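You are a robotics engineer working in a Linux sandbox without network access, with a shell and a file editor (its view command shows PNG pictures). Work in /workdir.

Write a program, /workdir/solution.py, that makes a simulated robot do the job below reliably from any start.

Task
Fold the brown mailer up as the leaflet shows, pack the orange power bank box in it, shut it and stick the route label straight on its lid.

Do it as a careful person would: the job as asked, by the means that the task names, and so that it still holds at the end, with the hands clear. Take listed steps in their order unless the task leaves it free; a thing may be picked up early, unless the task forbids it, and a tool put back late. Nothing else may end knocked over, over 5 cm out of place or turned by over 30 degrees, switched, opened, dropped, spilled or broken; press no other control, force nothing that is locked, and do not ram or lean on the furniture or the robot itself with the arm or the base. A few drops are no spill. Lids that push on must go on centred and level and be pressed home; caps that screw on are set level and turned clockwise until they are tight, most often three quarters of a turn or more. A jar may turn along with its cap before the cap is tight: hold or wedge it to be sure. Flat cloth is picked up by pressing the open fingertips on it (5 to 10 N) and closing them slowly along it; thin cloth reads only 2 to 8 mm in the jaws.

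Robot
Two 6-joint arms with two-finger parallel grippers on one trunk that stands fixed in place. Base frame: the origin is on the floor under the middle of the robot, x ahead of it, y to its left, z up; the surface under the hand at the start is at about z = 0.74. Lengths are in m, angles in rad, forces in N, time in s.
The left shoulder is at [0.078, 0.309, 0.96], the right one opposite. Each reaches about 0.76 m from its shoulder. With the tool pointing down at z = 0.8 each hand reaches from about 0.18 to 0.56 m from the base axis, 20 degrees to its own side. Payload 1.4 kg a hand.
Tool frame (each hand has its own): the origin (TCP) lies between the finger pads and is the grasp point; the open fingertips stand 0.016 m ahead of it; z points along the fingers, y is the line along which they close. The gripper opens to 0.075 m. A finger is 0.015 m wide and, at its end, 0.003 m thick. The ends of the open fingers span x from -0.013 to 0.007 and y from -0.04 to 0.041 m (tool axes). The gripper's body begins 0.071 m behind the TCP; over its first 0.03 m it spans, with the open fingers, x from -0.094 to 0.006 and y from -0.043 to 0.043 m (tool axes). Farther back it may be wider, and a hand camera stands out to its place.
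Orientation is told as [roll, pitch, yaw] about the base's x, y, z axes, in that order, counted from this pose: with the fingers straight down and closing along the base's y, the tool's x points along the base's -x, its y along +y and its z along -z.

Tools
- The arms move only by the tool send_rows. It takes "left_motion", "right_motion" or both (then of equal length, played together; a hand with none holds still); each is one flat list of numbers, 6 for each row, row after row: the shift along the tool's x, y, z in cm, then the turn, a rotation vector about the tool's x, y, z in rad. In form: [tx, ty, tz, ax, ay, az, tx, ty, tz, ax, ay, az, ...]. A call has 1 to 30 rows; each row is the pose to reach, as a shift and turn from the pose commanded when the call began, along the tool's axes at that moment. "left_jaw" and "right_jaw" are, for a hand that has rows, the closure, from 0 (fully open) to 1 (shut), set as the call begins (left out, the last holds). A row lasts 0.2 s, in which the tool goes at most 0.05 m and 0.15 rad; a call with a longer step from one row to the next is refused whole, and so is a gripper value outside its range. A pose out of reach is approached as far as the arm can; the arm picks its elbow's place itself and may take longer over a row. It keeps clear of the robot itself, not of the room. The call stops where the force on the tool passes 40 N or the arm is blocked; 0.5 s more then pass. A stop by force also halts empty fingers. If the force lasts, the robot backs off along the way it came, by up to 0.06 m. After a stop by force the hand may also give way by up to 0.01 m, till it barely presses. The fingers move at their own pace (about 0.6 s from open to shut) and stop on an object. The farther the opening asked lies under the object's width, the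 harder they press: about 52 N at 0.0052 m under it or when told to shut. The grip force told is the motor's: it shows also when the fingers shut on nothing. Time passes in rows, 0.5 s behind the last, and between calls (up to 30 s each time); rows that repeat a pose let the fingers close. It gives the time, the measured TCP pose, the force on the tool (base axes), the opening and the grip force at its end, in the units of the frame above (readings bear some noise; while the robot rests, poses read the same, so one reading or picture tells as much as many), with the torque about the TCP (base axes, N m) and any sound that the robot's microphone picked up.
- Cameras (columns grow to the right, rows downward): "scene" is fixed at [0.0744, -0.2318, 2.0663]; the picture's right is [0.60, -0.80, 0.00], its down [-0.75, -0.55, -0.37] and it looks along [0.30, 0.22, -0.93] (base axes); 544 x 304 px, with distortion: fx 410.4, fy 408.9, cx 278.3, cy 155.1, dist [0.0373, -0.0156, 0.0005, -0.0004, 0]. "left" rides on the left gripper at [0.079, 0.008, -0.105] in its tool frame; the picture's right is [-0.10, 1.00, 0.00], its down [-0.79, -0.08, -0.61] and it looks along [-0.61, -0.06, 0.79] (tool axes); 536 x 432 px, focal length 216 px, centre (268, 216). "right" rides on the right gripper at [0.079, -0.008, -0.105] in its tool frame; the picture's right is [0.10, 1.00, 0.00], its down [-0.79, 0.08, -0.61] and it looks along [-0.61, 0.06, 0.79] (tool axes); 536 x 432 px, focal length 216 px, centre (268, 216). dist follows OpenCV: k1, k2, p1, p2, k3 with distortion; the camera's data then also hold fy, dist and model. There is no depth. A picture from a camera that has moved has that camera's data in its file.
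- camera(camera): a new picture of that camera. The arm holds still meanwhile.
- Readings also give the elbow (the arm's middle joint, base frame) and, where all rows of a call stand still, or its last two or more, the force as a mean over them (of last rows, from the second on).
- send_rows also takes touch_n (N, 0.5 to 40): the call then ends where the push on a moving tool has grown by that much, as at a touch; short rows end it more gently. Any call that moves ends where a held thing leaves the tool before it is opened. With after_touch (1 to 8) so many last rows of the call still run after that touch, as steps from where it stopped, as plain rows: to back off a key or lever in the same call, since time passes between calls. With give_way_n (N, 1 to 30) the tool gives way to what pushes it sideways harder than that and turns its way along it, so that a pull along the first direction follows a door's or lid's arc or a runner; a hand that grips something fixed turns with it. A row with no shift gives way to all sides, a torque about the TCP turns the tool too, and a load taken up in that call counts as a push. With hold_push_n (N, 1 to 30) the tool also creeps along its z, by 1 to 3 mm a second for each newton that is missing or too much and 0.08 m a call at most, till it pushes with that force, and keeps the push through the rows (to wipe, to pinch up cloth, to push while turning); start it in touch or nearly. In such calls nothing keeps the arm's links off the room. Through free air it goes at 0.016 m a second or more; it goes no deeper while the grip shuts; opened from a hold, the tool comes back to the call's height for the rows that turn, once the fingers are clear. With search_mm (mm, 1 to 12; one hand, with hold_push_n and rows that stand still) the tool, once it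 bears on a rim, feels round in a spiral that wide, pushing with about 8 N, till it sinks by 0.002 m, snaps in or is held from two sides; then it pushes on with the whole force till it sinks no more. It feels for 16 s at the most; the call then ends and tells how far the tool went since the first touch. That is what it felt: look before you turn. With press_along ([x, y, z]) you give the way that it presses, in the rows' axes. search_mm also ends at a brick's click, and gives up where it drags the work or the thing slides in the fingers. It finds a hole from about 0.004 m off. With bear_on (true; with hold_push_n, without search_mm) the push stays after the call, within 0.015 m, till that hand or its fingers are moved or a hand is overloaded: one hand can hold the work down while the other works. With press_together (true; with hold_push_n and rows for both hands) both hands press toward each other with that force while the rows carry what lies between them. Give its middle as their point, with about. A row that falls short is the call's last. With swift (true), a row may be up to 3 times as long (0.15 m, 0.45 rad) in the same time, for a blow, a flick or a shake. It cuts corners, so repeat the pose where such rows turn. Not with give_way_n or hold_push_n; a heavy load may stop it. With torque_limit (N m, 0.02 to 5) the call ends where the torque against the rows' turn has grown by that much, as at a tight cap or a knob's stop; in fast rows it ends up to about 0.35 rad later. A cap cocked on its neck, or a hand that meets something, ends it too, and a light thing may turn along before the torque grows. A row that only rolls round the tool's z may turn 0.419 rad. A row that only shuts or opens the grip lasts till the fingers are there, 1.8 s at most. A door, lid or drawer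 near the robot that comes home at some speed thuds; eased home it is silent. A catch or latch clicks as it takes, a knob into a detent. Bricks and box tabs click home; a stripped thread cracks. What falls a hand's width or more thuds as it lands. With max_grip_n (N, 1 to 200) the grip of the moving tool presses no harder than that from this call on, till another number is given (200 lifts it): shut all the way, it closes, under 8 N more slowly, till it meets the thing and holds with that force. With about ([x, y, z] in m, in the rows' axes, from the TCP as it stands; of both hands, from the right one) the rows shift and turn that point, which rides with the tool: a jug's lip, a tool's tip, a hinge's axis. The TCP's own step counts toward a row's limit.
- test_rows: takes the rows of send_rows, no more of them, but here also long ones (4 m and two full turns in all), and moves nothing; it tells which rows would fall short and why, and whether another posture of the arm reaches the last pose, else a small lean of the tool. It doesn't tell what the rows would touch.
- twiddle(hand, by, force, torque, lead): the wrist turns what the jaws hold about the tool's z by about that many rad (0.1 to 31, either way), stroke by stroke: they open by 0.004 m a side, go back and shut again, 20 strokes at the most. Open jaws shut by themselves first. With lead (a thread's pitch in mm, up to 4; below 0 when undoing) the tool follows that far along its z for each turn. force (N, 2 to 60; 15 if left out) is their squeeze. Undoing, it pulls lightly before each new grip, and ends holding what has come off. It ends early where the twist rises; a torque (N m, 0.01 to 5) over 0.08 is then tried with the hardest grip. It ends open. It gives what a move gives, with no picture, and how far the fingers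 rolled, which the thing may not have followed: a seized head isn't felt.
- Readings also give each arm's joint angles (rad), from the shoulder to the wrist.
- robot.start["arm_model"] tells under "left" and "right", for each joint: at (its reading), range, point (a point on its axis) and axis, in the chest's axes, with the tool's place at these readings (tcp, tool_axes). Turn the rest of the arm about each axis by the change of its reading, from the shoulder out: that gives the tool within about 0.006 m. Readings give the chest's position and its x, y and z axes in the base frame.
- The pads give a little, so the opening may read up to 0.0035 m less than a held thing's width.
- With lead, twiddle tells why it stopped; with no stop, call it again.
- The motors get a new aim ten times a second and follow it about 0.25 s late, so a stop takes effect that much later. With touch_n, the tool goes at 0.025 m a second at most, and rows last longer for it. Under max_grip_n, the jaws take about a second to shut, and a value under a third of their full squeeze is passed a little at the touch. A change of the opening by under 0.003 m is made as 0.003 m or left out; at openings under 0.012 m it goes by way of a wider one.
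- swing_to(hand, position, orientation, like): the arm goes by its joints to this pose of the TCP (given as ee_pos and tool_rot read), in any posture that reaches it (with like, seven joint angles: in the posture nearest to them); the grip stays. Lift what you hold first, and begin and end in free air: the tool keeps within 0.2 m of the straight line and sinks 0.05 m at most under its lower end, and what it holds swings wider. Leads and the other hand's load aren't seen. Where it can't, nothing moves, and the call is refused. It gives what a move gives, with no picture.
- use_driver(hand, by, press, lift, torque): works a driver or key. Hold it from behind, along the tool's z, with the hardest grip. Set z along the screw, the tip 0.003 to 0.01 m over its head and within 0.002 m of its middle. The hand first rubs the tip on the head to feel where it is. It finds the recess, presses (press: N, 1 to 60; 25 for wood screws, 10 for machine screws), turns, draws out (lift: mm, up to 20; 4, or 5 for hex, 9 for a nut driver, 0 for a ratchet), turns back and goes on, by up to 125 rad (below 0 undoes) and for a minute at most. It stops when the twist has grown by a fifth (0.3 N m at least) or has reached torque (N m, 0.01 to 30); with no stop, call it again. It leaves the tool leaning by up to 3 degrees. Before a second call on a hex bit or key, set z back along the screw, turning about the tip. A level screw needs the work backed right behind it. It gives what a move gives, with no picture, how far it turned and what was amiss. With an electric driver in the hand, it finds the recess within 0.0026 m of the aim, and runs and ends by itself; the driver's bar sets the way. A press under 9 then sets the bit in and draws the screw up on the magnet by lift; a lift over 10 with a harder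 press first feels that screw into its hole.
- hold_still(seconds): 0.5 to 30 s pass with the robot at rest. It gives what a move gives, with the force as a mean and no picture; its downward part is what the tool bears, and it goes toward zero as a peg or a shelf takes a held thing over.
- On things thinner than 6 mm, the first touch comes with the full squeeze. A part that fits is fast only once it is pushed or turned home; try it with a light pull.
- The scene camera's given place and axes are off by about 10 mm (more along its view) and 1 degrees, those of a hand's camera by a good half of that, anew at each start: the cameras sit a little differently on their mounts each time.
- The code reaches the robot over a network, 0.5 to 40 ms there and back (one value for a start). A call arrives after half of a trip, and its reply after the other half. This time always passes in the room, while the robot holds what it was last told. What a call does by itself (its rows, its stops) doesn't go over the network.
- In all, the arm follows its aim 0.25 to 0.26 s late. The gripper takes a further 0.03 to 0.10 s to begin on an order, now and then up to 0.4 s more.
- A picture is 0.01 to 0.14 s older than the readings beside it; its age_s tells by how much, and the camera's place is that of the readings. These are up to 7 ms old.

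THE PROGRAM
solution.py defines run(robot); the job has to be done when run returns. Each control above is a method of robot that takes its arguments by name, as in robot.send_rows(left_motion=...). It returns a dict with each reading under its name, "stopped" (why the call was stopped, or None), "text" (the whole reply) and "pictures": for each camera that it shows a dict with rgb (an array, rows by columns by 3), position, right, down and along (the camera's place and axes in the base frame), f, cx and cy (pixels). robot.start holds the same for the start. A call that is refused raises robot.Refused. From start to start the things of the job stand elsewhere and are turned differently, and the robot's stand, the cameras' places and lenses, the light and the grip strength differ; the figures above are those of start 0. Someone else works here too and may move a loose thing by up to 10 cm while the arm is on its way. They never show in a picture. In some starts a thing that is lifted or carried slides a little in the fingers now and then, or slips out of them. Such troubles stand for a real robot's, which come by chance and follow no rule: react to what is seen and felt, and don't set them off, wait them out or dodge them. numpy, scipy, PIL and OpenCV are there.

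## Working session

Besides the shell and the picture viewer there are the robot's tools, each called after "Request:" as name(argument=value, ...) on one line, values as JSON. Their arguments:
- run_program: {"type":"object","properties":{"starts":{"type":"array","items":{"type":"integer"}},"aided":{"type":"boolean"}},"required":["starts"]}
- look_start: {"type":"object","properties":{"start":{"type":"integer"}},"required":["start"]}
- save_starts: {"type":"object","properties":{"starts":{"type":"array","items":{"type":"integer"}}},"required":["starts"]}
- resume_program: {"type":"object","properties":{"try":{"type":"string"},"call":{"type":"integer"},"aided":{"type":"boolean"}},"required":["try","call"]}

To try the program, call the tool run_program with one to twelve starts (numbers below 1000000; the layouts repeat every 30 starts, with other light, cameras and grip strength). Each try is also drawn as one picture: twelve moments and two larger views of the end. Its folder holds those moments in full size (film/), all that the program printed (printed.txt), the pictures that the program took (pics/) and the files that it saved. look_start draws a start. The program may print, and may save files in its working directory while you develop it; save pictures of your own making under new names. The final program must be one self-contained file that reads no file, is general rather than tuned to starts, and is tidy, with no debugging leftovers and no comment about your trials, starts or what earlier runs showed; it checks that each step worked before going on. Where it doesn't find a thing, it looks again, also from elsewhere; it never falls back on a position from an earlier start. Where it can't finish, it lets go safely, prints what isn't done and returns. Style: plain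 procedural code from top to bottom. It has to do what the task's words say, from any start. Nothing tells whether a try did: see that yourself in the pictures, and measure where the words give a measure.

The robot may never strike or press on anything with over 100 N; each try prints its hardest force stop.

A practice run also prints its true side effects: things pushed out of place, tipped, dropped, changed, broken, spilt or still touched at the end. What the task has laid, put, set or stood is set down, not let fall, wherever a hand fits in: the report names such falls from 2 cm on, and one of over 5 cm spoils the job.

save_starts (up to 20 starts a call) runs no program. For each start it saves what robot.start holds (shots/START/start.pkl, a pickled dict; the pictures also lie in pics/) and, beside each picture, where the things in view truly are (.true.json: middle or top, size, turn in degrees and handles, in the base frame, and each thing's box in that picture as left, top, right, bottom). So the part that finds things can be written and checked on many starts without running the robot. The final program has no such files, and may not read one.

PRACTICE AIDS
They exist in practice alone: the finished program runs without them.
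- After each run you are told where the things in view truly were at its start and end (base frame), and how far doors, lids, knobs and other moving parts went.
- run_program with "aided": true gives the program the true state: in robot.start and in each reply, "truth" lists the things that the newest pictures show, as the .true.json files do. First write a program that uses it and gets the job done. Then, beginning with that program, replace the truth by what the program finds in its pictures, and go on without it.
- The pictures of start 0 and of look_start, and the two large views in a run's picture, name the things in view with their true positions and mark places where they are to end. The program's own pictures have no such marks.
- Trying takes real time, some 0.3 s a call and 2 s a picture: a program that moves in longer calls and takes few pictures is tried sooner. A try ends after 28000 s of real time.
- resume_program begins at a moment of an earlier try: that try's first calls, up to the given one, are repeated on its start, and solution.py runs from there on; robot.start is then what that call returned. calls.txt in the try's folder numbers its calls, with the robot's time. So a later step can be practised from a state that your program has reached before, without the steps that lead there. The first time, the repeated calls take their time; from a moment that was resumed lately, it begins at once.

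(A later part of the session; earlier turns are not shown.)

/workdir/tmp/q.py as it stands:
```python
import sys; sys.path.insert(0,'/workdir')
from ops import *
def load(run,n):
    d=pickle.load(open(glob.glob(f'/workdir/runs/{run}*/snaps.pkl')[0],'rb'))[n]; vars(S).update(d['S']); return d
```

```bash
cd /workdir; cat src/c_motion.py src/e_calibrate.py
```

```text
# ---------------------------------------------------------------- moving

def way(p, R, tip=TIP, push=(0, 0, 0)):
    """A waypoint: the tool's point `tip` lies at p, its axes are R, and it bears on things with `push`."""
    return SimpleNamespace(p=np.array(p, float), R=R, tip=np.array(tip, float), push=np.array(push, float))


def placed(frame, ways):
    """Waypoints given in a frame, in the base frame."""
    R = frame[:3, :3]
    return [way(apply(frame, w.p), R @ w.R, w.tip, R @ w.push) for w in ways]


def pose_of(w):
    return pose(w.p - w.R @ w.tip, w.R)


def take_readings(reply):
    for hand in HANDS:
        arm = S.arm[hand]
        R = Rotation.from_euler('xyz', reply[hand + '_tool_rot']).as_matrix() @ DOWN
        arm.read = motor_angles(hand, pose(np.array(reply[hand + '_ee_pos']) * 1e3, R))
        if not np.abs(arm.read - np.array(reply[hand + '_joint angles'])[JOINTS]).max() < 0.004:
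            arm.read = np.array(reply[hand + '_joint angles'])[JOINTS]
        arm.gap, arm.squeeze = reply[hand + '_finger_gap'] * 1e3, reply[hand + '_finger_force']
    S.text = reply['text']


def restart_from_readings(hand, command=None):
    """Plan on from where the arm is; `command` is the pose that it was last told, if not that same one."""
    arm = S.arm[hand]
    arm.command = told_pose(hand, arm.read) if command is None else command
    arm.aim, arm.lead = arm.read, np.nan_to_num(motor_angles(hand, arm.command) - arm.read)
    arm.q, arm.push = arm.read + misreading(hand, arm.read), np.zeros(3)


def send(aims, jaws=None, **options):
    """Run the motors through lists of aims, leading each joint by the lag that its friction causes."""
    poses, sources = {hand: [S.arm[hand].command] for hand in aims}, []
    for k in range(len(next(iter(aims.values())))):
        steps = {}
        for hand in aims:
            arm, change = S.arm[hand], aims[hand][k] - S.arm[hand].aim
            arm.lead = np.where(np.abs(change) > 3e-4, np.sign(change) * (arm.friction + BACKLASH), arm.lead)
            arm.aim = aims[hand][k]
            steps[hand] = difference(told_pose(hand, np.clip(arm.aim + arm.lead, LOW, HIGH)), poses[hand][-1])
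        rows = 1 + int(max(max(np.linalg.norm(d[:3]) / 48, np.linalg.norm(d[3:]) / 0.145) for d in steps.values()))
        sources += [k] * rows
        for hand, step in steps.items():
            poses[hand] += [nudged(poses[hand][-1], step * (i + 1) / rows) for i in range(rows)]
    for first in range(0, len(sources), 30):
        call = dict(options)
        for hand in aims:
            batch = inverse(S.arm[hand].command) @ np.array(poses[hand][1:][first:first + 30])
            S.arm[hand].command = poses[hand][1:][first:first + 30][-1]
            call[hand + '_motion'] = np.c_[batch[:, :3, 3] / 10, to_rotvec(batch[:, :3, :3])].ravel().tolist()
            if hand in (jaws or {}):
                call[hand + '_jaw'] = float(1 - jaws[hand] / OPEN)
        reply = S.robot.send_rows(**call)
        take_readings(reply)
        if reply['stopped'] or 'out of reach' in reply['text']:
            halted = [hand for hand in HANDS if hand in aims or f'({hand} hand)' in (reply['stopped'] or '')]
            for hand in halted:
                S.arm[hand].command, S.arm[hand].lost = told_pose(hand, S.arm[hand].read), True
            cut = re.search(r'row (\d+).*held thing left', reply['stopped'] or '')
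            if cut and not S.carrying:
                return send({hand: aims[hand][sources[first + int(cut[1]) - 1]:] for hand in aims}, jaws, **options)
            for hand in halted:
                restart_from_readings(hand)
            raise Failed(reply['stopped'] or 'the arm fell short of a pose')


def motor_aims(hand, q, tip=TIP, push=(0, 0, 0)):
    """What the motors must read for the arm to take postures and push there."""
    T, axes, points = chain(hand, q)
    return q - misreading(hand, q) + load_torques(axes, points, apply(T, tip), push) * (1 / STIFFNESS + SAG)


def move(ways, speed=100, jaws=None, extra=0, **options):
    """Move one or both hands in straight lines through lists of waypoints; speed is in mm a second."""
    aims = {hand: [] for hand in ways}
    state = {hand: (S.arm[hand].q, S.arm[hand].push) for hand in ways}
    for i in range(max(map(len, ways.values()))):
        legs, rows = {}, 1
        for hand in ways:
            w, (q, push) = ways[hand][min(i, len(ways[hand]) - 1)], state[hand]
            begin = forward(hand, q) @ pose(w.tip)
            step = difference(pose(w.p, w.R), begin)
            legs[hand] = (w, begin, step, push)
            rows = max(rows, np.linalg.norm(step[:3]) / (0.2 * speed), np.linalg.norm(step[3:]) / 0.08,
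                       np.linalg.norm(w.push - push) / 4)
        shares = np.linspace(0, 1, int(np.ceil(rows - 1e-3)) + 1)[1:]
        for hand, (w, begin, step, push) in legs.items():
            q = posture(hand, np.array([nudged(begin, step * t) for t in shares]) @ pose(-w.tip))
            if joint_margin(q).min() < -0.03:
                raise Failed(f'the {hand} hand cannot reach {np.round(w.p)}')
            aims[hand] += list(motor_aims(hand, q, w.tip, push + (w.push - push) * shares[:, None]) + extra)
            state[hand] = (q[-1], w.push)
    for hand in ways:
        S.arm[hand].q, S.arm[hand].push = state[hand]
    send(aims, jaws, **options)


def drive(hand, ways, most=20, speed=60, extra=0):
    """Go through waypoints against a springy load, making up after each for what the arm lacks, by `most` mm at most."""
    arm = S.arm[hand]
    for w in ways:
        move({hand: [w]}, speed, extra=extra)
        extra = extra + 0.8 * (arm.q - posture(hand, tool_pose(hand)))
        extra *= min(1, most / max(np.linalg.norm(apply(forward(hand, arm.q + extra), w.tip) - w.p), 1))
    return extra


def set_jaws(hand, gap, force=None):
    options = {} if force is None else {'max_grip_n': force}
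    send({hand: [S.arm[hand].aim]}, {hand: gap}, **options)


def wait(seconds):
    take_readings(S.robot.hold_still(seconds=seconds))


def settle(hand, tolerance=1.0):
    """In free air, take out what the arm still lacks to its aim."""
    arm = S.arm[hand]
    for _ in range(3):
        lacking = arm.aim - arm.read
        if np.linalg.norm(apply(forward(hand, arm.aim), TIP) - apply(forward(hand, arm.read), TIP)) < tolerance:
            return
        onward = lacking * arm.lead > 0
        back = np.where(np.abs(lacking) > 0.003, lacking - (arm.lead + lacking), arm.lead)
        arm.lead = np.where(onward, arm.lead + lacking, back)
        send({hand: [arm.aim]})


def clearance(hand, q, gap, blocks, other=None):
    """How far postures keep from the table, the trunk, the other arm and the blocks."""
    balls = arm_balls(hand, q, gap)
    other = other or arm_balls(OTHER[hand], S.arm[OTHER[hand]].q, S.arm[OTHER[hand]].gap)
    return np.minimum.reduce([gap_to_table(balls), gap_to_trunk(balls) - 10, gap_to_balls(balls, other),
                              gap_to_blocks(balls, blocks)])


def joint_path(hand, corners, per_row=1):
    """Postures along straight lines in joint space, so many to a row."""
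    path = []
    for a, b in zip(corners, corners[1:]):
        probe = forward(hand, np.linspace(a, b, 9))
        length = np.linalg.norm(np.diff(probe[:, :3, 3], axis=0), axis=1).sum()
        rows = int(max(length / 38, np.linalg.norm(b - a) / 0.13)) + 1
        path += list(np.linspace(a, b, rows * per_row + 1)[1:])


def stopovers(hand, begin, goal, count):
    """Random postures above and behind those on the direct way between two."""
    random = np.random.default_rng(0)
    T = forward(hand, begin + (goal - begin) * np.clip(random.uniform(-1, 2, (count, 1)), 0, 1))
    fingers, spread = T[:, :3, 2], random.uniform(0.1, 1, (count, 1))
    shift = spread * (Z * random.uniform(0, 300, (count, 1)) + random.normal(0, 50, (count, 3)))
    tilt = spread * (np.cross(Z, fingers) * random.random((count, 1)) + random.normal(0, 0.25, (count, 3)))
    q = posture(hand, pose(T[:, :3, 3] + shift - fingers * random.uniform(0, 90, (count, 1)), from_rotvec(tilt) @ T[:, :3, :3]))
    return q[joint_margin(q) > 0.05]


def free_path(hand, goal, gap, blocks):
    """A short path in joint space that keeps 25 mm clear, or near its two ends as far as they do."""
    ends = np.array([S.arm[hand].q, goal])
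    room, places = clearance(hand, ends, gap, blocks), forward(hand, ends)[:, :3, 3]

    def is_free(q, gain):
        away = np.linalg.norm(forward(hand, q)[:, None, :3, 3] - places, axis=-1)
        return clearance(hand, q, gap, blocks) >= np.minimum(25, (room - 2 + gain * away).min(1))

    for count, gain in ((100, 0.1), (200, 0.03), (400, 0)):
        nodes = stopovers(hand, *ends, count)
        nodes = np.vstack([ends, nodes[is_free(nodes, 2 * gain)]])
        cost = np.linalg.norm(nodes[:, None] - nodes, axis=-1) ** 1.2 + 0.4
        checked = set()
        for _ in range(400):
            lengths, toward = dijkstra(cost, indices=1, return_predecessors=True)
            if lengths[0] > 100:
                break
            route = [0]
            while route[-1] != 1:
                route.append(toward[route[-1]])
            for leg in set(zip(route, route[1:])) - checked:
                if is_free(joint_path(hand, nodes[list(leg)], 3), gain).all():
                    checked.add(leg)
                else:
                    cost[leg] = cost[leg[::-1]] = 1e3
            if checked >= set(zip(route, route[1:])):
                return joint_path(hand, nodes[route])
    raise Failed(f'the {hand} hand has no free way')


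def travel(hand, goal, gap=None):
    """Bring a hand through free air to a posture, and its jaws to an opening."""
    arm = S.arm[hand]
    if joint_margin(goal) < -0.03:
        raise Failed(f'the {hand} hand cannot reach its goal')
    path = free_path(hand, goal, max(arm.gap, gap or 0), obstacles() + panel_blocks(S.folds, S.box))
    arm.q, arm.push = goal, np.zeros(3)
    send({hand: list(motor_aims(hand, np.vstack([path, goal])))}, None if gap is None else {hand: gap})
    if arm.lost:
        command_anew(hand)


def command_anew(hand):
    """After a call that was cut short, make sure of the commanded pose again by naming one."""
    T = told_pose(hand, S.arm[hand].aim)
    take_readings(S.robot.swing_to(hand=hand, position=(T[:3, 3] / 1e3).tolist(), orientation=Rotation.from_matrix(
        T[:3, :3] @ DOWN).as_euler('xyz').tolist(), like=np.insert(S.arm[hand].aim, 2, 0).tolist()))
    restart_from_readings(hand, T)
    S.arm[hand].lost = False


def parking(hand):
    return posture(hand, pose([230, -470 * SIDE[hand], 990], pointing(-Z, [-1, SIDE[hand] * 0.6, 0])))


def park(hand, gap=None):
    if np.abs(S.arm[hand].q - parking(hand)).max() > 0.15:
        travel(hand, parking(hand), gap)


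def obstacles():
    return [block for block in (S.feeder, S.bank, S.leaflet) if block is not None]


# ---------------------------------------------------------------- calibrating the arms on the flat blank

FINGERTIPS = np.array([[5.5, -39.4, 16], [5.5, 39.4, 16]])     # the corners that the hand's camera sees
ZERO_SPREAD = np.array([8, 12, 12, 60, 30, 50]) * 1e-3


def wake_up(robot):
    S.robot, S.arm = robot, {}
    S.scene = lens_pose(robot.start['pictures']['scene'])
    S.box, S.folds = pose([0, 0, -1e4]), {name: 0.0 for name in NAMES[1:]}
    S.feeder = S.bank = S.leaflet = None
    S.carrying = False
    for hand in HANDS:
        S.arm[hand] = SimpleNamespace(foot=FOOT[hand], zero=np.zeros(6), sag=SAG, friction=FRICTION, lost=False)
    take_readings(robot.start)
    for hand in HANDS:
        arm = S.arm[hand]
        arm.mount = arm.given_mount = inverse(told_pose(hand, arm.read)) @ lens_pose(robot.start['pictures'][hand])
        restart_from_readings(hand)
        arm.lost = True


def viewing_postures(hand, count):
    """Postures, as unlike as may be, from which the hand's camera sees much of the blank."""
    random = np.random.default_rng(1)
    n = 3000
    tilt, bearing, roll = 45 * np.sqrt(random.random(n)), random.uniform(0, 360, n), random.uniform(0, 360, n)
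    R = turn(Z, bearing) @ turn(Y, tilt) @ turn(Z, roll) @ DOWN
    middle = apply(S.box, [0, 50, 0])
    T = pose(middle + random.uniform([-220, -250, 95], [120, 250, 190], (n, 3)), R)
    q = posture(hand, T)
    camera = T @ S.arm[hand].mount
    usable = joint_margin(q) > 0.15
    usable &= (unit(middle - camera[:, :3, 3]) * (camera[:, :3, :3] @ unit([0, -0.3, 1]))).sum(1) > cos(27)
    q = q[usable]
    q = q[clearance(hand, q, OPEN, obstacles()) > 35]
    if len(q) < count:
        raise Failed(f'the {hand} hand cannot look at the blank')
    scaled, chosen = q * [1.5, 0.7, 0.7, 1, 1.5, 1], [q[:, 5].argmin()]
    while len(chosen) < count:
        chosen.append(np.linalg.norm(scaled[:, None] - scaled[chosen], axis=2).min(1).argmax())
    return sorted(q[chosen], key=lambda p: p[5])


def find_fingertips(views):
    """The pixels of the open fingertips: the ends of what never shows card in the hand's pictures."""
    warmth = np.max([cv2.GaussianBlur(view.rgb[..., 0] - view.rgb[..., 2], (0, 0), 0.7) for view in views], 0)
    guesses = project(SimpleNamespace(**{**vars(views[0]), 'T': S.arm[views[0].camera].mount}), FINGERTIPS)[0]
    tips = []
    for guess in guesses:
        grid = guess + np.stack(np.meshgrid(np.arange(-40, 40, 0.25), np.arange(-35, 45, 0.25)), -1)
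        patch = sample(warmth, grid)
        _, parts = cv2.connectedComponents((patch < 0.55 * np.percentile(patch, 70) + 5).astype(np.uint8))
        finger = parts == np.bincount(parts[-1], weights=parts[-1] > 0).argmax()
        rows, columns = np.nonzero(finger)
        end = rows < rows.min() + 8
        if rows.min() == 0 or not 8 < end.sum() / 4 < 80:
            return None
        tips.append([grid[0, 0, 0] + columns[end].mean() / 4, grid[rows.min(), 0, 1]])
    return np.array(tips)


def solve_calibration(sightings, tips, blank):
    """Find the arms' errors, the cameras' mounts and the blank's pose that explain all the sightings.

    With the tool down in front of its shoulder, an arm reads its position nearly right, whatever its errors.
    """
    trusted = {hand: pose(np.array([[300, 300, 800], [450, 300, 800], [350, 300, 950]]) * [1, -SIDE[hand], 1], DOWN)
               for hand in HANDS}

    def unpack(x):
        for hand, part in zip(HANDS, x[3:].reshape(2, -1)):
            arm = S.arm[hand]
            arm.zero, arm.sag = part[:6] * ZERO_SPREAD, SAG * (1 + 0.2 * part[6:12])
            arm.mount = nudged(arm.given_mount, part[12:18] * spreads(7, 1))
            arm.foot = nudged(FOOT[hand], part[18:] * spreads([20, 10, 10], [0.2, 0.4, 0]) - [0, 0, 0, 0, 0.015, 0])
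        return on_table(*(blank[:2, 3] + 25 * x[:2]), yaw_of(blank) + 1.5 * x[2])

    def misses(x):
        box, parts = unpack(x), [x]
        for hand in HANDS:
            q = motor_angles(hand, trusted[hand])
            parts.append((forward(hand, q + misreading(hand, q)) - trusted[hand])[:, :3, 3].ravel() / 3)
            own = [s for s in sightings if s.view.camera == hand]
            if own:
                read = np.array([s.read for s in own])
                tools = forward(hand, read + misreading(hand, read) - BACKLASH * np.array([s.heading for s in own]))
                cameras = blank @ inverse(box) @ tools @ S.arm[hand].mount
                parts += [s.whiten @ difference(camera, s.view.T) for s, camera in zip(own, cameras)]
            if tips.get(hand) is not None:
                lens = SimpleNamespace(**{**vars(own[0].view), 'T': S.arm[hand].mount})
                parts.append((project(lens, FINGERTIPS)[0] - tips[hand]).ravel() * 1.5)
        return np.concatenate(parts)

    result = least_squares(misses, np.zeros(51), loss='soft_l1', f_scale=2, max_nfev=20)
    box = unpack(result.x)
    for hand in HANDS:
        S.arm[hand].q = S.arm[hand].aim + misreading(hand, S.arm[hand].aim)
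    return box, np.sqrt(np.mean(result.fun ** 2))


def sight_blank(hand, blank):
    """Where the hand's camera is, told by the blank's outline; None if that is not plain to see."""
    view = look(hand)
    found, _ = search_mailer(view, S.box, S.folds, np.arange(-64, 65, 8), (-8, -4, 0, 4, 8))
    view.T = blank @ inverse(found) @ view.T
    fit = fit_mailer([view], blank, S.folds, spreads(0, 0), {}, spreads(25, 7), (20, 14, 10, 6, 4, 3, 3))
    arm = S.arm[hand]
    lag = arm.aim + arm.lead - arm.read
    if fit.count < 70 or fit.share < 0.85 or np.abs(lag).max() > 0.06:
        return None
    covariance = fit.covariance[-6:, -6:] + np.diag(spreads(0.7, 0.15) ** 2)
    return SimpleNamespace(view=view, read=arm.read, heading=np.sign(arm.lead), lag=lag,
                           whiten=np.linalg.inv(np.linalg.cholesky(covariance)))


def calibrate():
    blank, sightings, tips = S.box, [], {}
    for hand in HANDS:
        for q in viewing_postures(hand, 10):
            travel(hand, q, OPEN)
            sighting = sight_blank(hand, blank)
            if sighting:
                sightings.append(sighting)
                if len(sightings) % 3 == 1:
                    S.box, _ = solve_calibration(sightings, tips, blank)
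        own = [s for s in sightings if s.view.camera == hand]
        tips[hand] = find_fingertips([s.view for s in own]) if len(own) > 4 else None
        S.arm[hand].friction = np.median([FRICTION, FRICTION] + [np.abs(s.lag) for s in own], 0)
        park(hand)
    S.box, misfit = solve_calibration(sightings, tips, blank)
    return sightings, tips, misfit
```

```bash
cd /workdir; cat ops.py
```

```text
"""dev: candidate operations"""
from harness import *
LEN={'front':59.7,'tuck':54.1}
def crease_frame(name,box=None,folds=None):
    out=OUTWARD[name]
    return panel_poses(folds or S.folds,S.box if box is None else box)[PANELS[name][0]]@pose(CREASE[name],np.array([out,np.cross(Z,out),Z]).T)
def ray(a): return np.array([cos(a),0,sin(a)])
def across(a,side,lean=0): return pointing(-ray(a)*cos(lean)+Y*sin(lean),side*Y)
def Q(h,w): return posture(h,pose_of(w))
def shifted(w,d,push=None): return way(w.p+d,w.R,w.tip,w.push if push is None else push)
def strain(h):
    arm=S.arm[h]; e=arm.aim+arm.lead-arm.read; return (e*1e3).astype(int)
def tips(h,name='front'):
    g=S.arm[h].gap; T=inverse(crease_frame(name,true_box()))@tool_pose(h); return '%d %s %.1f gap %.1f F %.1f'%(S.robot.n,name,true_folds()[name],g,S.arm[h].squeeze),apply(T,[[0,g/2,16],[0,-g/2,16]]).ravel()
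def ease(h,ways,gap=0,blocks=None,other=None,detail=False):
    """least room (mm) along waypoints"""
    q=posture(h,np.array([pose_of(w) for w in ways]))
    if np.isnan(q).any(): return -200
    aims=motor_aims(h,q,TIP,np.array([w.push for w in ways])); m=np.minimum.reduce([joint_margin(q),joint_margin(aims),(q[:,2]-.55)/3])
    b=arm_balls(h,q,gap); a=arm_balls(h,aims,gap); body=(b[0][:,6:],b[1][6:])
    s=[150*m,gap_to_trunk(a)-8,gap_to_table(body)+8,gap_to_blocks(b,obstacles())-5]
    if blocks: s.append(gap_to_blocks(body,blocks)+8)
    if other: s.append(np.minimum(gap_to_balls(b,other),gap_to_balls(a,other))-8)
    if detail: return np.round(np.min(s,1))
    s=np.min(s,0); return s.min() if s.min()>25 else s.min()-2*np.log(np.exp((s.min()-s)/10).sum())
def choose(f,cost=lambda **k:0,**opts):
    best=max(((min(f(**k),25)-cost(**k),i,k) for i,k in enumerate(dict(zip(opts,v)) for v in itertools.product(*opts.values()))),key=lambda x:x[0])
    print('   chose',{k:v for k,v in best[2].items() if len(opts[k])>1},'%.0f'%f(**best[2])); return best[2]
def held(name,r,v,side,lean,a,P=0,box=None,folds=None):
    return placed(crease_frame(name,box,folds),[way(Y*v+r*ray(a),across(a,side,lean),push=(0,0,-P))])[0]
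def between(A,B,t,turns=0):
    return on_table(*(A[:2,3]*(1-t)+B[:2,3]*t),yaw_of(A)+t*(wrap(yaw_of(B)-yaw_of(A))+360*turns))
def anchor(name,v,side,lean,t,gap,z,P,b,outer=0.,N=0):
    R=across(90+t,side,lean); tip=np.array([0,-side*(gap/2+1.25*(1+np.sign(t))),16]); shift=np.array([0,side*outer*gap,0])
    return placed(crease_frame(name),[way(Y*v+[-b-1.25*(1+np.sign(t)),0,z]+R@shift,R,tip+shift,(-N,0,-P))])[0]
def land(h,name,v,side,lean,t,P):
    G=LEN[name]+15.3; b=11.8; W=lambda z,P=0,o=0:anchor(name,v,side,lean,t,G,z,P,b,o)
    travel(h,Q(h,W(35)),G); move({h:[W(6)]},40); settle(h,.7); move({h:[W(-3),W(1.5,P,.2*(t<0))]},30)
def pinch(h,name,v,side,lean):
    L=LEN[name]; t0=max(-2.3,min(S.folds[name]-8,0)); land(h,name,v,side,lean,t0,17); c=L+6.3
    W=lambda t,gap,z=1.5,P=17,o=0:anchor(name,v,side,lean,t,gap,z,P,7.8,o)
    move({h:[W(t0,c,o=.2*(t0<0))]*2},jaws={h:L+2.3}); print(*tips(h,name)[:1],end='; ')
    move({h:[W(t0+t,c-t/15) for t in (4,10,18,25,32)]},40); wait(5); print(*tips(h,name)[:1],end='; ')
    move({h:[W(t0+32,c,P=4),W(t0+32,75,50,0)]},jaws={h:75}); wait(1); show('off'); sync()
def gather(h,name,v,side,lean):
    L=LEN[name]; land(h,name,v,side,lean,0,12)
    for g,b in ((L+1,9),(L-5,7),(L-12,5),(L-22,4),(18,4)):
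        move({h:[anchor(name,v,side,lean,0,g+1,1.5,12,b,N=3)]}); set_jaws(h,g); print('%.0f/%.0fN'%(true_folds()[name],S.arm[h].squeeze),end=' ')
    move({h:[held(name,3,v,side,lean,90)]},40); set_jaws(h,0,25); wait(.5); print(*tips(h,name)); S.folds[name]=90; show('gripped',h)
def drop(h,name,v,side,lean):
    F=crease_frame(name); w=held(name,5,v,side,lean,90); move({h:[w]},40); set_jaws(h,75,200); move({h:[shifted(w,F[:3,0]*14),shifted(w,F[:3,0]*14+Z*65)]},80); S.folds[name]=50
def seize_ways(name,v,side,lean,e,depth=24):
    F=crease_frame(name); r=LEN[name]-depth; R=across(e,side,lean); p=Y*v+r*ray(S.folds[name])
    return placed(F,[way(p+(depth+15)*ray(e),R),way(p,R)])
def seize(h,name,v,side,lean,e,depth=24):
    a,b=seize_ways(name,v,side,lean,e,depth); travel(h,Q(h,a),45); settle(h); move({h:[b]},60); set_jaws(h,0,25); wait(.5); show('seized gap %.1f'%S.arm[h].gap,h)
def flap_ways(name,v,side,lean): return [anchor(name,v,side,lean,t,70,1.5,17,10) for t in (0,32)]
def overfold(h,name,v,side,lean,top,seconds):
    r=LEN[name]-24; A=np.linspace(90,top,5); move({h:[held(name,r,v,side,lean,a,2) for a in A]},60); show('over',h); wait(seconds); show('held')
    S.folds[name]=.735*top-17; move({h:[held(name,r,v,side,lean,a,1) for a in np.linspace(top,S.folds[name],5)]},60); show('back',h)
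def let_go(h,gap=30,back=45):
    T=forward(h,S.arm[h].q); set_jaws(h,gap,200); move({h:[way(apply(T,[0,0,16-back]),T[:3,:3])]},80)
def bank_way(T,side,lean,up=0): return placed(T,[way([0,0,-7+up],pointing(-Z*cos(lean)+X*sin(lean),side*X))])[0]
def move_bank(h,goal):
    T=S.bank[0]; S.bank=None
    k=choose(lambda side,lean,flip:ease(h,[bank_way(B,side,lean,u) for B in (T,goal@pose([0,0,0],turn(Z,flip))) for u in (0,60)],70),lambda lean,**k:.1*abs(lean),side=[1,-1],lean=[-25,-12,0,12,25],flip=[0,180])
    goal=goal@pose([0,0,0],turn(Z,k.pop('flip'))); W=lambda B,u:bank_way(B,up=u,**k)
    travel(h,Q(h,W(T,55)),75); settle(h); move({h:[W(T,0)]},60); set_jaws(h,0,15); wait(.5); print('bank gap',S.arm[h].gap,S.arm[h].squeeze)
    move({h:[W(T,60)]},80); travel(h,Q(h,W(goal,60))); move({h:[W(goal,6)]},60); move({h:[W(goal,-3)]},25); let_go(h,75,55); S.bank=(goal,np.array([55,25,15.]))
def balls_of(h,w,gap): return arm_balls(h,Q(h,w),gap)
def search(room,tries=300,**options):
    """An option is a list of values or a tuple (low, best, high)."""
    random=np.random.default_rng(0); spans={n:o for n,o in options.items() if isinstance(o,tuple)}; pool=[]
    for i in range(tries):
        k={n:o[random.integers(len(o))] if n not in spans else o[1] if i<8 and i<2*len(options)-2*len(spans)+1 else random.uniform(o[0],o[2]) for n,o in options.items()}
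        if i>tries/3:
            a,b,c=(pool[j][1] for j in (random.integers(3),random.integers(8),random.integers(12)))
            k={**a,**{n:float(np.clip(a[n]+.7*(b[n]-c[n])+random.normal(0,(o[2]-o[0])/30),o[0],o[2])) for n,o in spans.items()}}
        pool.append((min(room(**k),25)-sum(5*abs(k[n]-o[1])/(o[2]-o[0]) for n,o in spans.items()),k)); pool.sort(key=lambda p:-p[0])
        if pool[0][0]>24: break
    k=pool[0][1]; print('   chose',{n:round(v) if n in spans else v for n,v in k.items() if len(options[n])>1},'%.0f'%room(**k)); return k
def insist(h,most=12):
    arm=S.arm[h]; T=tool_pose(h); lacking=arm.q-posture(h,T); d=np.linalg.norm(apply(forward(h,arm.q),TIP)-apply(T,TIP)); print('   insist %.1f'%d)
    if d>1.5: send({h:[arm.aim+lacking*min(1,most/d)]})
def straddle_way(v,side,lean,z=1.5,P=12,t=3): return anchor('front',v,side,lean,t,75,z,P,25)
def prop_ways(v,side,lean,e=56):
    return placed(crease_frame('front'),[way(Y*v+[x,0,z],across(a,side,lean),push=(0,0,-P)) for x,z,a,P in ((-18,85,68,0),(-28,40,64,0),(-31,5,e,0),(-31,-2,e,0),(-31,3,e,12))])
def press_back(kh,kp,h='left',o='right',top=154):
    P=plough_ways(kh['v']*-1,**kp,top=142); H=prop_ways(**kh); travel(h,Q(h,P[1]),0)
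    travel(o,Q(o,H[0]),0); move({o:H[1:]},50); show('hold',o)
    move({h:P[2:5]},70)
    x=drive(h,P[5:],25); show('over',h)
    drive(h,[press_way(kh['v']*-1,kp['side'],kp['lean1'],a) for a in (150,top)],28,extra=x); show('deep',h); print(strain(h)); wait(10); show('held')
    move({h:[P[9],P[8],P[7],shifted(P[6],0,np.zeros(3)),shifted(P[5],0,np.zeros(3))]},60)
    move({h:[shifted(P[5],-P[5].R[:,2]*40+40*Z,np.zeros(3))]}); show('off'); move({o:[H[2],shifted(H[2],-H[2].R[:,2]*50),H[0]]}); show('out')
def press_way(v,side,lean,a):
    return placed(crease_frame('back'),[way(Y*v+47*ray(a)+4.5*ray(a-90),across(10+(a-60)*.42,side,lean),push=ray(a+90)*(a-50)/17)])[0]
def carry_ways(v,side,lean,goal,turns=0):
    a=S.folds['front']; return [held('front',36,v,side,lean,a,box=pose(4*Z)@between(S.box,goal,t,turns)) for t in np.linspace(0,1,7)]+[held('front',36,v,side,lean,a,1,box=goal)]
def turn_box(goal,hands=HANDS):
    k=search(lambda h,**k:min(ease(h,seize_ways('front',**k,e=S.folds['front']),30,panel_blocks(S.folds,S.box)[2:5])-8,ease(h,carry_ways(**k,goal=goal),0),ease(h,carry_ways(**k,goal=goal)[-1:],0,panel_blocks(S.folds,goal)[2:5])-8),h=list(hands),v=[-28,28],side=[1,-1],lean=(-35,0,35)); h=k.pop('h'); park(OTHER[h])
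    seize(h,'front',**k,e=S.folds['front']); move({h:carry_ways(**k,goal=goal)},80); S.box=goal; show('carried',h); let_go(h); show('off'); sync()
SIGN={'+':1,'-':-1}
def holder(m,lean=30,v=50): s=SIGN[m]; return dict(v=-s*v,side=-s,lean=s*lean)
def hold(o,m):
    k=holder(m); seize(o,'front',**k,e=S.folds['front']); move({o:[held('front',36,**k,a=90,P=4)]},40); S.folds['front']=90
def ear_ways(wall,m,top=153,e0=52,e1=58,lean=0,roll=0,roll0=0):
    s=SIGN[m]; name=wall+' ear'+m; T=panel_poses(S.folds,S.box)[wall]@pose(CREASE[name]); up=OUTWARD[wall]; out=s*X; a0=S.folds[name]
    def R(t): e=e0+(e1-e0)*t; return S.box[:3,:3]@pointing(-out*cos(e)-Z*sin(e)+up*np.tan(np.radians(lean*t)),Z)@turn(Z,roll0+(roll-roll0)*t)
    d=lambda a:T[:3,:3]@(out*cos(a)+Z*sin(a)); o=apply(T,-12*up)
    w=[way(o+r*d(a0)+b*d(a0-90)+z*Z,R(0)) for r,b,z in ((75,16,40),(37,12,0))]
    return w+[way(o+33*d(a)+6*d(a-90),R(np.clip((a-30)/100,0,1)),push=d(a+90)*a/70) for a in np.r_[(a0+40)/2,np.linspace(40,top,6)]]
def blocks_of(*names): return [b for n,b in zip(NAMES,panel_blocks(S.folds,S.box)) if n.rstrip('+-') in names]
def fold_ear(h,wall,m):
    o=OTHER[h]; k=search(lambda **k:ease(h,ear_ways(wall,m,**k),0,blocks_of('lid','wing','tuck','back'),arm_balls(o,S.arm[o].q,3))+5,600,e0=(42,52,65),e1=(40,55,70),lean=(-10,0,40),roll=(-110,0,110),roll0=(-110,0,110))
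    P=ear_ways(wall,m,**k); travel(h,Q(h,P[0]),0); move({h:P[1:5]},70); drive(h,P[5:]+P[-1:],10); show('over',h); wait(8)
    e=shifted(P[5],0,np.zeros(3)); move({h:[P[7],P[6],e,shifted(e,S.box[:3,0]*SIGN[m]*45+20*Z)]},70); show('off'); sync()
def roll_ways(m,lean=35):
    s=SIGN[m]; F=crease_frame('outer'+m); side=-s; l=s*lean; W=lambda p,e,share,gap=0,push=(0,0,0):way(p,across(e,side,l*share),[0,side*(gap/2+1.3)*(gap>0),16],push)
    def under(a,b):
        p=59*ray(a)+6.8*ray(a+b/2)+33*ray(a+b); return p+4*ray(a+b-90)
    L=lambda a,r:r*ray(a)+3*ray(a-90)
    return [placed(F,w) for w in ([W([150,0,35],40,0),W([140,0,4],40,0)],[W([102,0,2],40,0)],
        [W(under(a,b),36,t,0,ray(a+b+90)*a/60) for a,b,t in ((15,5,0),(30,15,.1),(45,25,.3),(58,38,.5))],
        [W(L(a,r),e,t,40,p) for a,r,e,t,p in ((62,52,35,.6,(-1,0,0)),(80,48,48,.8,(-1,0,0)),(88,47,65,1,(-1,0,-1)),(89,42,90,1,(0,0,-3)))],
        [W(L(90,30),90,1,28,(-1,0,-3))],[W(L(90,20),90,1,16,(0,0,-2))],[W(L(90,18),90,1,9,(0,0,-1))])]
def nudge_ways(m,e,lean,roll):
    s=SIGN[m]; F=crease_frame('back'); R=S.box[:3,:3]@pointing(-s*X*cos(e)-Z*sin(e)-Y*np.tan(np.radians(lean)),-Y)@turn(Z,roll); a=S.folds['back']
    return [way(apply(F,-s*v*Y+44*ray(a)+b*ray(a-90)),R,push=S.box[:3,1]*-P) for v,a,b,P in ((125,a,22,0),(68,a,18,0),(68,92,5,3))]
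def nudge(h,m):
    o=OTHER[h]; after={**S.folds,'back':92}
    k=search(lambda **k:min(ease(h,nudge_ways(m,**k)[:2],0,panel_blocks(S.folds,S.box)),ease(h,nudge_ways(m,**k)[2:],0,panel_blocks(after,S.box))),600,e=(8,20,50),lean=(-5,10,35),roll=(-110,0,110))
    P=nudge_ways(m,**k); travel(h,Q(h,P[0]),0); move({h:P[1:]},50); show('nudged',h); wait(2); move({h:P[1::-1]},50); show('off'); sync()
def roll_up(h,o,m):
    P=roll_ways(m); k=holder(m); travel(h,Q(h,P[0][0]),0); move({h:P[0][1:]},60); settle(h)
    move({o:[held('front',36,**k,a=76,box=pose(32*Z)@S.box)]},50); show('lifted')
    move({h:P[1]},60); move({o:[held('front',36,**k,a=90,box=pose(4*Z)@S.box),held('front',36,**k,a=90,P=4)]},50); show('down',h); look(h); sync(); P=roll_ways(m)
    move({h:P[2]},60); show('up',h)
    move({h:P[3][:1]},60,{h:40},max_grip_n=200); show('open',h); move({h:P[3][1:3]},50); show('r1',h); move({h:P[3][3:]},50); show('r2',h)
def fork_way(m,r,gap,e=90,push=(0,0,0),lean=35):
    s=SIGN[m]; return placed(crease_frame('outer'+m),[way([2,0,57],across(e,-s,s*lean),[0,-s*gap/2,16-(57-r)/cos(lean)],push)])[0] if 0 else placed(crease_frame('outer'+m),[way(np.array([2,0,57])-(57-r)*ray(e),across(e,-s,s*lean),[0,-s*gap/2,16],push)])[0]
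def G(h): return ' %.1f %.0fN'%(S.arm[h].gap,S.arm[h].squeeze)
def roll_in(h,o,m):
    move({h:[fork_way(m,32,28,94,(0,0,-3))]},30,{h:28}); show('r3',h); move({h:[fork_way(m,22,18,100,(0,0,-2))]},30,{h:20}); show('r4'+G(h),h)
    set_jaws(h,0,8); wait(1); show('r5'+G(h),h); snap()
def rock(h,m):
    for r,g,e,P in ((24,14,92,0),(25,11,84,0),(22,10,90,3),(18,10,96,8),(14,10,92,12)): move({h:[fork_way(m,r,g,e,(0,0,-P))]},30); show('e%d'%e+G(h),h)
    set_jaws(h,0,20); wait(1); show('sq'+G(h),h); look(h); move({h:[fork_way(m,20,10)]},30)
    let_go(h,26,60); show('off'); sync()
def plough_ways(v,side,lean0,lean1,top=134):
    F=crease_frame('back',folds={**S.folds,'back':0}); V=Y*v
    w=[way(V+[x,0,z],across(e,side,l)) for x,z,e,l in ((235,70,32,lean0),(195,55,22,lean0),(130,42,15,(lean0+lean1)/2),(31,38,10,lean1))]
    w+=[way(V+47*ray(a)+4.5*ray(a-90),across(10+(a-60)*.42,side,lean1),push=ray(a+90)*(a-50)/17) for a in np.linspace(70,top,6)]
    return placed(F,w)
def back_off(h):
    T=forward(h,S.arm[h].q); move({h:[way(apply(T,TIP)-25*T[:3,2]+45*Z,T[:3,:3])]},80,{h:min(75,S.arm[h].gap+25)},max_grip_n=200)
def retry(h,f,*a,**k):
    for i in range(3):
        try: return f(h,*a,**k)
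        except Failed as e: print('RETRY',S.robot.n,f.__name__,str(e)[:80]); back_off(h); wait(1); sync()
    raise Failed('gave up')

def top_ways(m,e,lean,side):
    s=SIGN[m]; R=pointing(-s*X*cos(e)-Z*sin(e)+Y*np.tan(np.radians(lean)),side*s*X)
    return placed(S.box,[way([s*84.5,-8,z],R,push=(0,0,-P)) for z,P in ((90,0),(61,0),(62,12))])
def press_top(h,m):
    o=OTHER[h]; k=search(lambda **k:ease(h,top_ways(m,**k),30,panel_blocks(S.folds,S.box),arm_balls(o,S.arm[o].q,3)),e=(70,90,100),lean=(-5,0,15),side=[1,-1])
    P=top_ways(m,**k); travel(h,Q(h,P[0]),30); settle(h); move({h:P[1:]},40); wait(1); show('top',h); move({h:P[1::-1]}); show('off')
def wall_way(m,box,r=24,lean=35,P=0,gap=9):
    s=SIGN[m]; return placed(box,[way([s*84.8,0,r],pointing(Y*sin(lean)-Z*cos(lean),-Y),push=(0,0,-P))])[0]
def grip_wall(h,m):
    travel(h,Q(h,wall_way(m,S.box,80)),36); settle(h); move({h:[wall_way(m,S.box)]},60); set_jaws(h,0,25); wait(.5); show('wall'+G(h),h)
def carry_wall(h,m,goal):
    move({h:[wall_way(m,pose(5*Z)@between(S.box,goal,t)) for t in np.linspace(0,1,4)]+[wall_way(m,goal,P=4)]},80); S.box=goal; show('carried',h)
def tilted(m,a):
    c=np.array([SIGN[m]*90,0,0]); R=turn(Y,SIGN[m]*a); return S.box@pose(c-R@c,R)
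def roll_up2(h,o,m):
    P=roll_ways(m); n={'+':'-','-':'+'}[m]; travel(h,Q(h,P[0][0]),0); move({h:P[0][1:]},60); settle(h)
    move({o:[wall_way(n,tilted(n,9),P=1)]},50); show('lifted')
    move({h:P[1]},60); move({o:[wall_way(n,S.box,P=4)]},50); show('down',h); look(h); sync(); P=roll_ways(m)
    move({h:P[2]},60); show('up',h)
    move({h:P[3][:1]},60,{h:40},max_grip_n=200); show('open',h); move({h:P[3][1:3]},50); show('r1',h); move({h:P[3][3:]},50); show('r2',h)
def roll_in2(h,m):
    move({h:[fork_way(m,28,28,90,(0,0,-3))]},30,{h:28}); show('r3',h); x=drive(h,[fork_way(m,16,24,90,(0,0,-2))]*2,10); show('r4'+G(h),h)
    move({h:[fork_way(m,16,10)]*3},30,{h:0},x,max_grip_n=22); wait(1); show('sq'+G(h),h)
    move({h:[fork_way(m,14,10,90,(0,0,-12))]},30); show('down'+G(h),h); move({h:[fork_way(m,16,10)]},30); let_go(h,26,65); show('off'); sync()
def aim_camera(h,point,distance,direction):
    def W(roll,a,b):
        C=pointing(from_rotvec([a,b,0])@unit(direction),X)@turn(Z,roll); T=pose(point-C[:,2]*distance,C)@inverse(S.arm[h].mount); return way(apply(T,TIP),T[:3,:3])
    k=search(lambda **k:ease(h,[W(**k)],75,panel_blocks(S.folds,S.box)),roll=(-180,90,180),a=(-.3,0,.3),b=(-.3,0,.3)); travel(h,Q(h,W(**k)),75); look(h)
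def aimed(h,p,bearing,e,roll,push=(0,0,0)):
    """Shut tip at p (mailer frame); the hand stands toward `bearing`, e above level; roll is the wrist's."""
    f=-S.box[:3,:3]@[cos(e)*cos(bearing),cos(e)*sin(bearing),sin(e)]; p=apply(S.box,p)
    n=np.cross(Z,p-f*(16+LINKS[5,2])-S.arm[h].foot[:3,3]); return way(p,pointing(f,np.cross(n,f))@turn(Z,roll),push=S.box[:3,:3]@push)
def twist_ways(name,v,side,lean,top,lid=None,r=26):
    a0,l0=S.folds[name],S.folds['lid']; lid=l0 if lid is None else lid
    W=[held(name,r,v,side,lean,a0+(top-a0)*t,folds={**S.folds,'lid':l0+(lid-l0)*min(1,2*t)}) for t in np.linspace(0,1,9)]
    return [shifted(W[0],-W[0].R[:,2]*55)]+W
def twist_plan(name,top,tries=400,hands=HANDS):
    s=SIGN.get(name[-1]); others=[b for n,b in zip(NAMES,panel_blocks(S.folds,S.box)) if n!=name]
    def room(h,**k):
        P=twist_ways(name,top=top,**k); return min(ease(h,P,5,others),ease(h,P[:2],36,others))
    if s: return search(room,tries,h=list(hands),v=[0],side=[s],lean=tuple(sorted((-s*25,-s*45,-s*68))))
    return search(room,tries,h=list(hands),v=(-25,0,25),side=[1,-1],lean=(-45,0,45))
def twist(name,top,seconds,rest):
    k=twist_plan(name,top); h=k.pop('h'); park(OTHER[h]); P=twist_ways(name,top=top,**k)
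    travel(h,Q(h,P[0]),36); settle(h); move({h:P[1:2]},60); set_jaws(h,0,25); wait(.5); show('seized'+G(h),h)
    move({h:P[2:]},80); show('over',h); wait(seconds); show('held'); S.folds[name]=top; move({h:twist_ways(name,top=rest,**k)[2:]},80); let_go(h,20,55); show('off'); sync()
    if getattr(S,'dry',0): S.folds[name]=rest
def on_lid(lam,r,x,off=4.5): return np.array([x,51.5-r*sin(lam)+off*cos(lam),60.5+r*cos(lam)+off*sin(lam)])
def on_tuck(lam,tau,r,x,off=4.5): return on_lid(lam,99.7,x,0)+on_lid(lam+tau,r,0,off)-[0,51.5,60.5]
def lid_ways(h,b0,e0,r0,b1,e1,r1,x=-35):
    l0=S.folds['lid']; W=[]
    for lam,r,off,F in ((l0,85,25,0),((l0+25)/2,85,4.5,.5),(25,72,4.5,1.3),(48,58,4.5,2),(56,58,4.5,2),(63,60,4.5,2.5),(76,70,4.5,3),(90,75,2,6)):
        t=np.clip((lam-l0)/(63-l0),0,1); W.append(aimed(h,on_lid(lam,r,x,off),b0+(b1-b0)*t,e0+(e1-e0)*t,r0+(r1-r0)*t,-F*np.array([0,cos(lam),sin(lam)])))
    return W
def tuck_ways(h,b,e,r,x=30):
    t0=S.folds['tuck']; W=[]
    for lam,tau,off,F in ((48,t0,30,0),(48,t0+8,4.5,.5),(48,92,4.5,2),(48,116,4.5,3),(56,116,4.5,3),(63,115,4.5,3),(63,100,25,0)):
        W.append(aimed(h,on_tuck(lam,tau,35,x,off)+Z*15*(off==25),b,e,r,-F*np.array([0,cos(lam+tau),sin(lam+tau)])))
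    return W
def close_plan(h='left',o='right',tries=600):
    B=lambda lam,tau:panel_blocks({**S.folds,'lid':lam,'tuck':tau},S.box); t0=S.folds['tuck']; l0=S.folds['lid']; BB=[B(l,t) for l,t in ((l0,t0),(25,t0),(56,116),(90,90))]
    def room(**k):
        P=lid_ways(h,**k); return min([ease(h,P)]+[ease(h,[P[i]],0,b) for i,b in zip((0,2,4,7),BB)])
    kl=search(room,tries,b0=(110,150,185),e0=(10,30,60),r0=(-110,0,110),b1=(110,160,210),e1=(35,55,75),r1=(-110,0,110)); L=lid_ways(h,**kl)
    kt=search(lambda **k:ease(o,tuck_ways(o,**k),0,BB[2],balls_of(h,L[4],0)),tries//2,b=(-130,-80,-40),e=(25,40,55),r=(-110,0,110)); return L,tuck_ways(o,**kt)
def close_lid(h='left',o='right'):
    L,T=close_plan(h,o); travel(h,Q(h,L[0]),0); move({h:L[1:3]},60); show('l25',h); move({h:L[3:4]},60); show('l48',h); S.folds['lid']=48; look('scene')
    travel(o,Q(o,T[0]),0); look(o); move({o:T[1:4]},50); show('t116',o); snap()
    for i in (4,5): move({h:[L[i]],o:[T[i]]},30); show('both',o)
    move({h:L[6:7],o:T[6:]},40); show('in',h); move({h:L[7:]},30); show('home',h); wait(8); show('held')
    move({h:[shifted(L[7],40*Z,np.zeros(3))]}); show('off'); wait(3); show('later'); sync()
```

```bash
cd /workdir; cat harness.py dry.py; cat runs/066_start22/solution.py; cat tmp/e1.py
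```

```text
"""dev only: truth helpers, snapshots for resume, dry run"""
import pickle,glob,copy,sys,time
import core
from core import *
np.set_printoptions(precision=1,suppress=True,linewidth=200)
TN={'front':'front wall','back':'back wall','lid':'lid','tuck':'tuck flap'}
for m,s in (('+','right '),('-','left ')):
    for a,b in (('front ear','front ear'),('back ear','back ear'),('outer','outer wall'),('top','wall top'),('inner','inner wall'),('wing','lid wing')): TN[a+m]=s+b
class Spy:
    def __init__(s,rb): s.rb=rb; s.start=rb.start; s.Refused=rb.Refused; s.n=0; s.truth={}; s.fresh=set(); s.pics=[]; s.snaps={}; s.take(rb.start); s.t=0
    def take(s,r):
        if 'left_finger_force' in r: s.last=r
        if r.get('truth'): s.fresh={t['name'] for t in r['truth']}
        for t in r.get('truth',[]): s.truth[t['name']]=t
        s.t=r.get('t',getattr(s,'t',0))
    def __getattr__(s,name):
        def f(**k):
            r=getattr(s.rb,name)(**k); s.n+=name!='test_rows'; s.take(r)
            if 'left_contact_force' in r and hasattr(S,'arm') and not getattr(S,'dry',0): open('log.txt','a').write('%d %s '%(s.n,name)+' | '.join('%s F%s push%s lag%s'%(h[0],np.round(r[h+'_contact_force']).astype(int),np.round(S.arm[h].push).astype(int),((S.arm[h].aim+S.arm[h].lead-np.array(r[h+'_joint angles'])[JOINTS])*1e3).astype(int)) for h in HANDS if h+'_motion' in k or name!='send_rows')+'\n')
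            for l in r.get('text','').split('\n'):
                if re.search('sound|heard|click|thud|microph|crack|snap',l): print('   ',s.n,l[:150])
            if not getattr(S,'dry',0) and name!='camera': open('texts.txt','a').write('#%d %s\n'%(s.n,r.get('text','')[:900]))
            if name=='camera':
                c=k['camera']; p=dict(r['pictures'][c]); s.pics.append(dict(n=s.n,camera=c,picture=p,T=S.scene if c=='scene' else tool_pose(c)@S.arm[c].mount,truth=copy.deepcopy(s.truth),fresh=set(s.fresh),box=S.box,folds=dict(S.folds),arm=copy.deepcopy(S.arm)))
            return r
        return f
def begin(robot,res=None):
    spy=Spy(robot)
    if not res: wake_up(spy); return spy
    d=pickle.load(open(glob.glob(f'/workdir/runs/{res[0]}*/snaps.pkl')[0],'rb'))[res[1]]
    S.carrying=False; vars(S).update(d['S']); S.robot=spy; spy.n=res[1]; spy.truth={**d['truth'],**spy.truth}
    old={h:S.arm[h].read for h in HANDS}; take_readings(robot.start); a,b=true_folds(d['truth']),true_folds()
    e=[max(np.abs(old[h]-S.arm[h].read).max() for h in HANDS)*1e3,np.abs(true_box()-true_box(d['truth']))[:3,3].max(),max(abs(a[k]-b[k]) for k in a)]
    if max(np.array(e)/[10,3,4])>1: print('REPLAY DIFFERS',np.array(e))
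    if e[0]>25 and not getattr(S,'dry',0): raise Failed('diverged')
    return spy
def snap(tag=''):
    r=S.robot; r.snaps[r.n]=copy.deepcopy(dict(S={k:v for k,v in vars(S).items() if k!='robot'},truth=r.truth)); print('== snap',r.n,tag,'t=%.0f'%r.t,flush=True); save()
def save(): pickle.dump(S.robot.snaps,open('snaps.pkl','wb')); pickle.dump(S.robot.pics,open('pics.pkl','wb'))
def true_box(T=None):
    t=(T or S.robot.truth)['brown mailer']; return on_table(*np.array(t['centre'][:2])*1e3,t['yaw'])
def true_folds(T=None): T=T or S.robot.truth; return {k:T.get('brown mailer '+TN[k],{}).get('now',0.) for k in NAMES[1:]}
def block(t,size): return pose(np.array(t['centre'])*1e3,turn(Z,t['yaw'])),np.array(size)/2
def true_room():
    T=S.robot.truth; S.leaflet=(pose([800,100,840]),np.array([160,450,110]))
    if 'orange power bank box' in T: S.bank=block(T['orange power bank box'],(110,50,30))
    if 'route label' in T:
        t=T['route label']; S.feeder=(on_table(*np.array(t['centre'][:2])*1e3,t['yaw'])@pose([0,32,38]),np.array([62,75,38]))
def sync():
    if not getattr(S,'dry',0): S.box=true_box()@getattr(S,'bias',np.eye(4)); S.folds=true_folds()
    if S.robot.truth['brown mailer']['tilt']>8 and not getattr(S,'dry',0): raise Failed('tilted')
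def show(tag,h=None,tip=TIP):
    r=S.robot; t=r.truth['brown mailer']; b=(inverse(S.box)@[*np.array(t['centre'])*1e3,1])[:3]-[0,0,1.5]
    f=' '.join(f"{''.join(w[0] for w in k.split()) if ' ' in k else k[:2].rstrip('+-')}{k[-1] if k[-1] in '+-' else ''}={v:.0f}"+('' if 'brown mailer '+TN[k] in r.fresh else '?') for k,v in true_folds().items() if abs(v)>1.5)
    print(r.n,tag,'' if h is None else np.round(apply(inverse(S.box)@tool_pose(h),tip)).astype(int),f,'| box',np.round(b).astype(int),'%.0f'%wrap(t['yaw']-yaw_of(S.box)),t['tilt'] or '',flush=True)
def guarded(f):
    def run(robot):
        try: f(robot)
        except Failed as e:
            import traceback; print('FAILED',[(x.name,x.lineno) for x in traceback.extract_tb(e.__traceback__)][1:4],e)
        finally: save()
    return run
import sys,os,pickle,json,runpy,glob,traceback
import harness
from harness import *
class Mock:
    class Refused(Exception): pass
    def __init__(s,n,res=None):
        st=pickle.load(open(f'/workdir/shots/{n}/start.pkl','rb')); st['truth']=json.load(open(f'/workdir/shots/{n}/pics/000_scene.true.json'))['things']
        s.start=st; s.r=dict(st); s.r['text']=''; s.t=0; s.seen={0}; s.gap={h:75 for h in HANDS}
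        s.T={h:pose(np.array(st[h+'_ee_pos'])*1e3,Rotation.from_euler('xyz',st[h+'_tool_rot']).as_matrix()@DOWN) for h in HANDS}
        if res:
            d=pickle.load(open(glob.glob(f'/workdir/runs/{res[0]}*/snaps.pkl')[0],'rb'))[int(res[1])]; s.r['truth']=list(d['truth'].values())
            S.arm=d['S']['arm']; s.T={h:d['S']['arm'][h].command for h in HANDS}; s.gap={h:d['S']['arm'][h].gap for h in HANDS}
            for h in HANDS: s.set(h,s.T[h])
            s.start=dict(s.r)
    def warn(s,t):
        l=str([f.lineno for f in traceback.extract_stack() if 'solution' in f.filename or f.filename.endswith('ops.py')])
        if l not in s.seen: s.seen.add(l); so.write('!! '+l+t+'\n')
    def set(s,h,T):
        s.T[h]=T; q=motor_angles(h,T); o=OTHER[h]
        if joint_margin(q)<-.006: s.warn(f'range {h} {np.round(q,2).tolist()}'); return
        b=arm_balls(h,q,s.gap[h]); g=gap_to_trunk(b); d=gap_to_balls(b,arm_balls(o,motor_angles(o,s.T[o]),s.gap[o]))
        if g<0 or d<0: s.warn(f'{h} trunk {g:.0f} hands {d:.0f}')
        if hasattr(S,'arm') and h in S.arm and hasattr(S.arm[h],'aim') and s.last: T=told_pose(h,S.arm[h].aim); q=S.arm[h].aim
        s.r[h+'_ee_pos']=list(T[:3,3]/1e3); s.r[h+'_tool_rot']=list(Rotation.from_matrix(T[:3,:3]@DOWN).as_euler('xyz')); s.r[h+'_joint angles']=list(np.insert(q,2,0)); s.r[h+'_finger_gap']=max(s.gap[h],2)/1e3
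    last=False
    def swing_to(s,hand,position,orientation,like=None): s.set(hand,pose(np.array(position)*1e3,Rotation.from_euler('xyz',orientation).as_matrix()@DOWN)); return s.out(2)
    def out(s,t): s.t+=t; s.r['t']=s.t; return dict(s.r)
    def send_rows(s,**k):
        T0=dict(s.T); R={h:np.reshape(k[h+'_motion'],(-1,6)) for h in HANDS if h+'_motion' in k}; n=len(next(iter(R.values())))
        for h in R: s.gap[h]=(1-k[h+'_jaw'])*75 if h+'_jaw' in k else s.gap[h]
        for i in range(n):
            s.last=i==n-1
            for h in R: s.set(h,T0[h]@pose(R[h][i,:3]*10,from_rotvec(R[h][i,3:])))
        return s.out(n*.2+.5)
    def hold_still(s,seconds): return s.out(seconds)
    def camera(s,camera): return dict(s.r)
so=sys.stdout
if __name__=='__main__':
    os.makedirs('tmp/dry',exist_ok=True); m=Mock(int(sys.argv[1]),sys.argv[2:]); os.chdir('tmp/dry'); S.dry=True
    class Q:
        def write(s,t):
            if 'FAILED' in t: s.on=1
            if getattr(s,'on',0): so.write(t)
        def flush(s): pass
    if not os.environ.get('V'): sys.stdout=Q()
    runpy.run_path('/workdir/solution.py')['run'](m)
    so.write(f'dry end t={m.t:.0f}\n')
import sys; sys.path.insert(0,'/workdir')
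from ops import *
@guarded
def run(robot):
    begin(robot,('065_start22',247)); h='left'; o='right'; dry=getattr(S,'dry',0)
    press_top(h,'-'); sync(); grip_wall(h,'-'); let_go(o,30,55); park(o)
    carry_wall(h,'-',on_table(405,95,-98)); sync(); look('scene'); look(h)
    for w in ('front','back'):
        fold_ear(o,w,'+')
        if dry: S.folds[w+' ear+']=90
    snap(); look(o); look(h); look('scene')
    roll_up2(o,h,'+'); roll_in2(o,'+')
    if dry: S.folds.update({n+'+':90 for n in ('outer','top','inner')})
    look(o); press_top(o,'+'); let_go(h,30,65); sync(); park(h); snap(); look('scene')
    L=np.array(S.robot.truth['route label']['centre'])*1e3
    for d in ([.5,0,-1],[1,0,-.55]): aim_camera(o,L-[30,0,0],190,d)
    park(o); snap()
from q import *
load('066_start22',326); S.feeder=None; S.bank=None
for x,y,yaw in ((400,60,-80),(400,60,-55),(400,60,-30),(440,100,-55)):
    S.box=on_table(x,y,yaw); print(x,y,yaw); S.folds.update({'wing-':0,'wing+':0,'tuck':0})
    for n,top,rest in (('wing-',145,85),('wing+',145,85),('tuck',115,62)): twist_plan(n,top,200); S.folds[n]=rest
    close_plan(tries=400)
```

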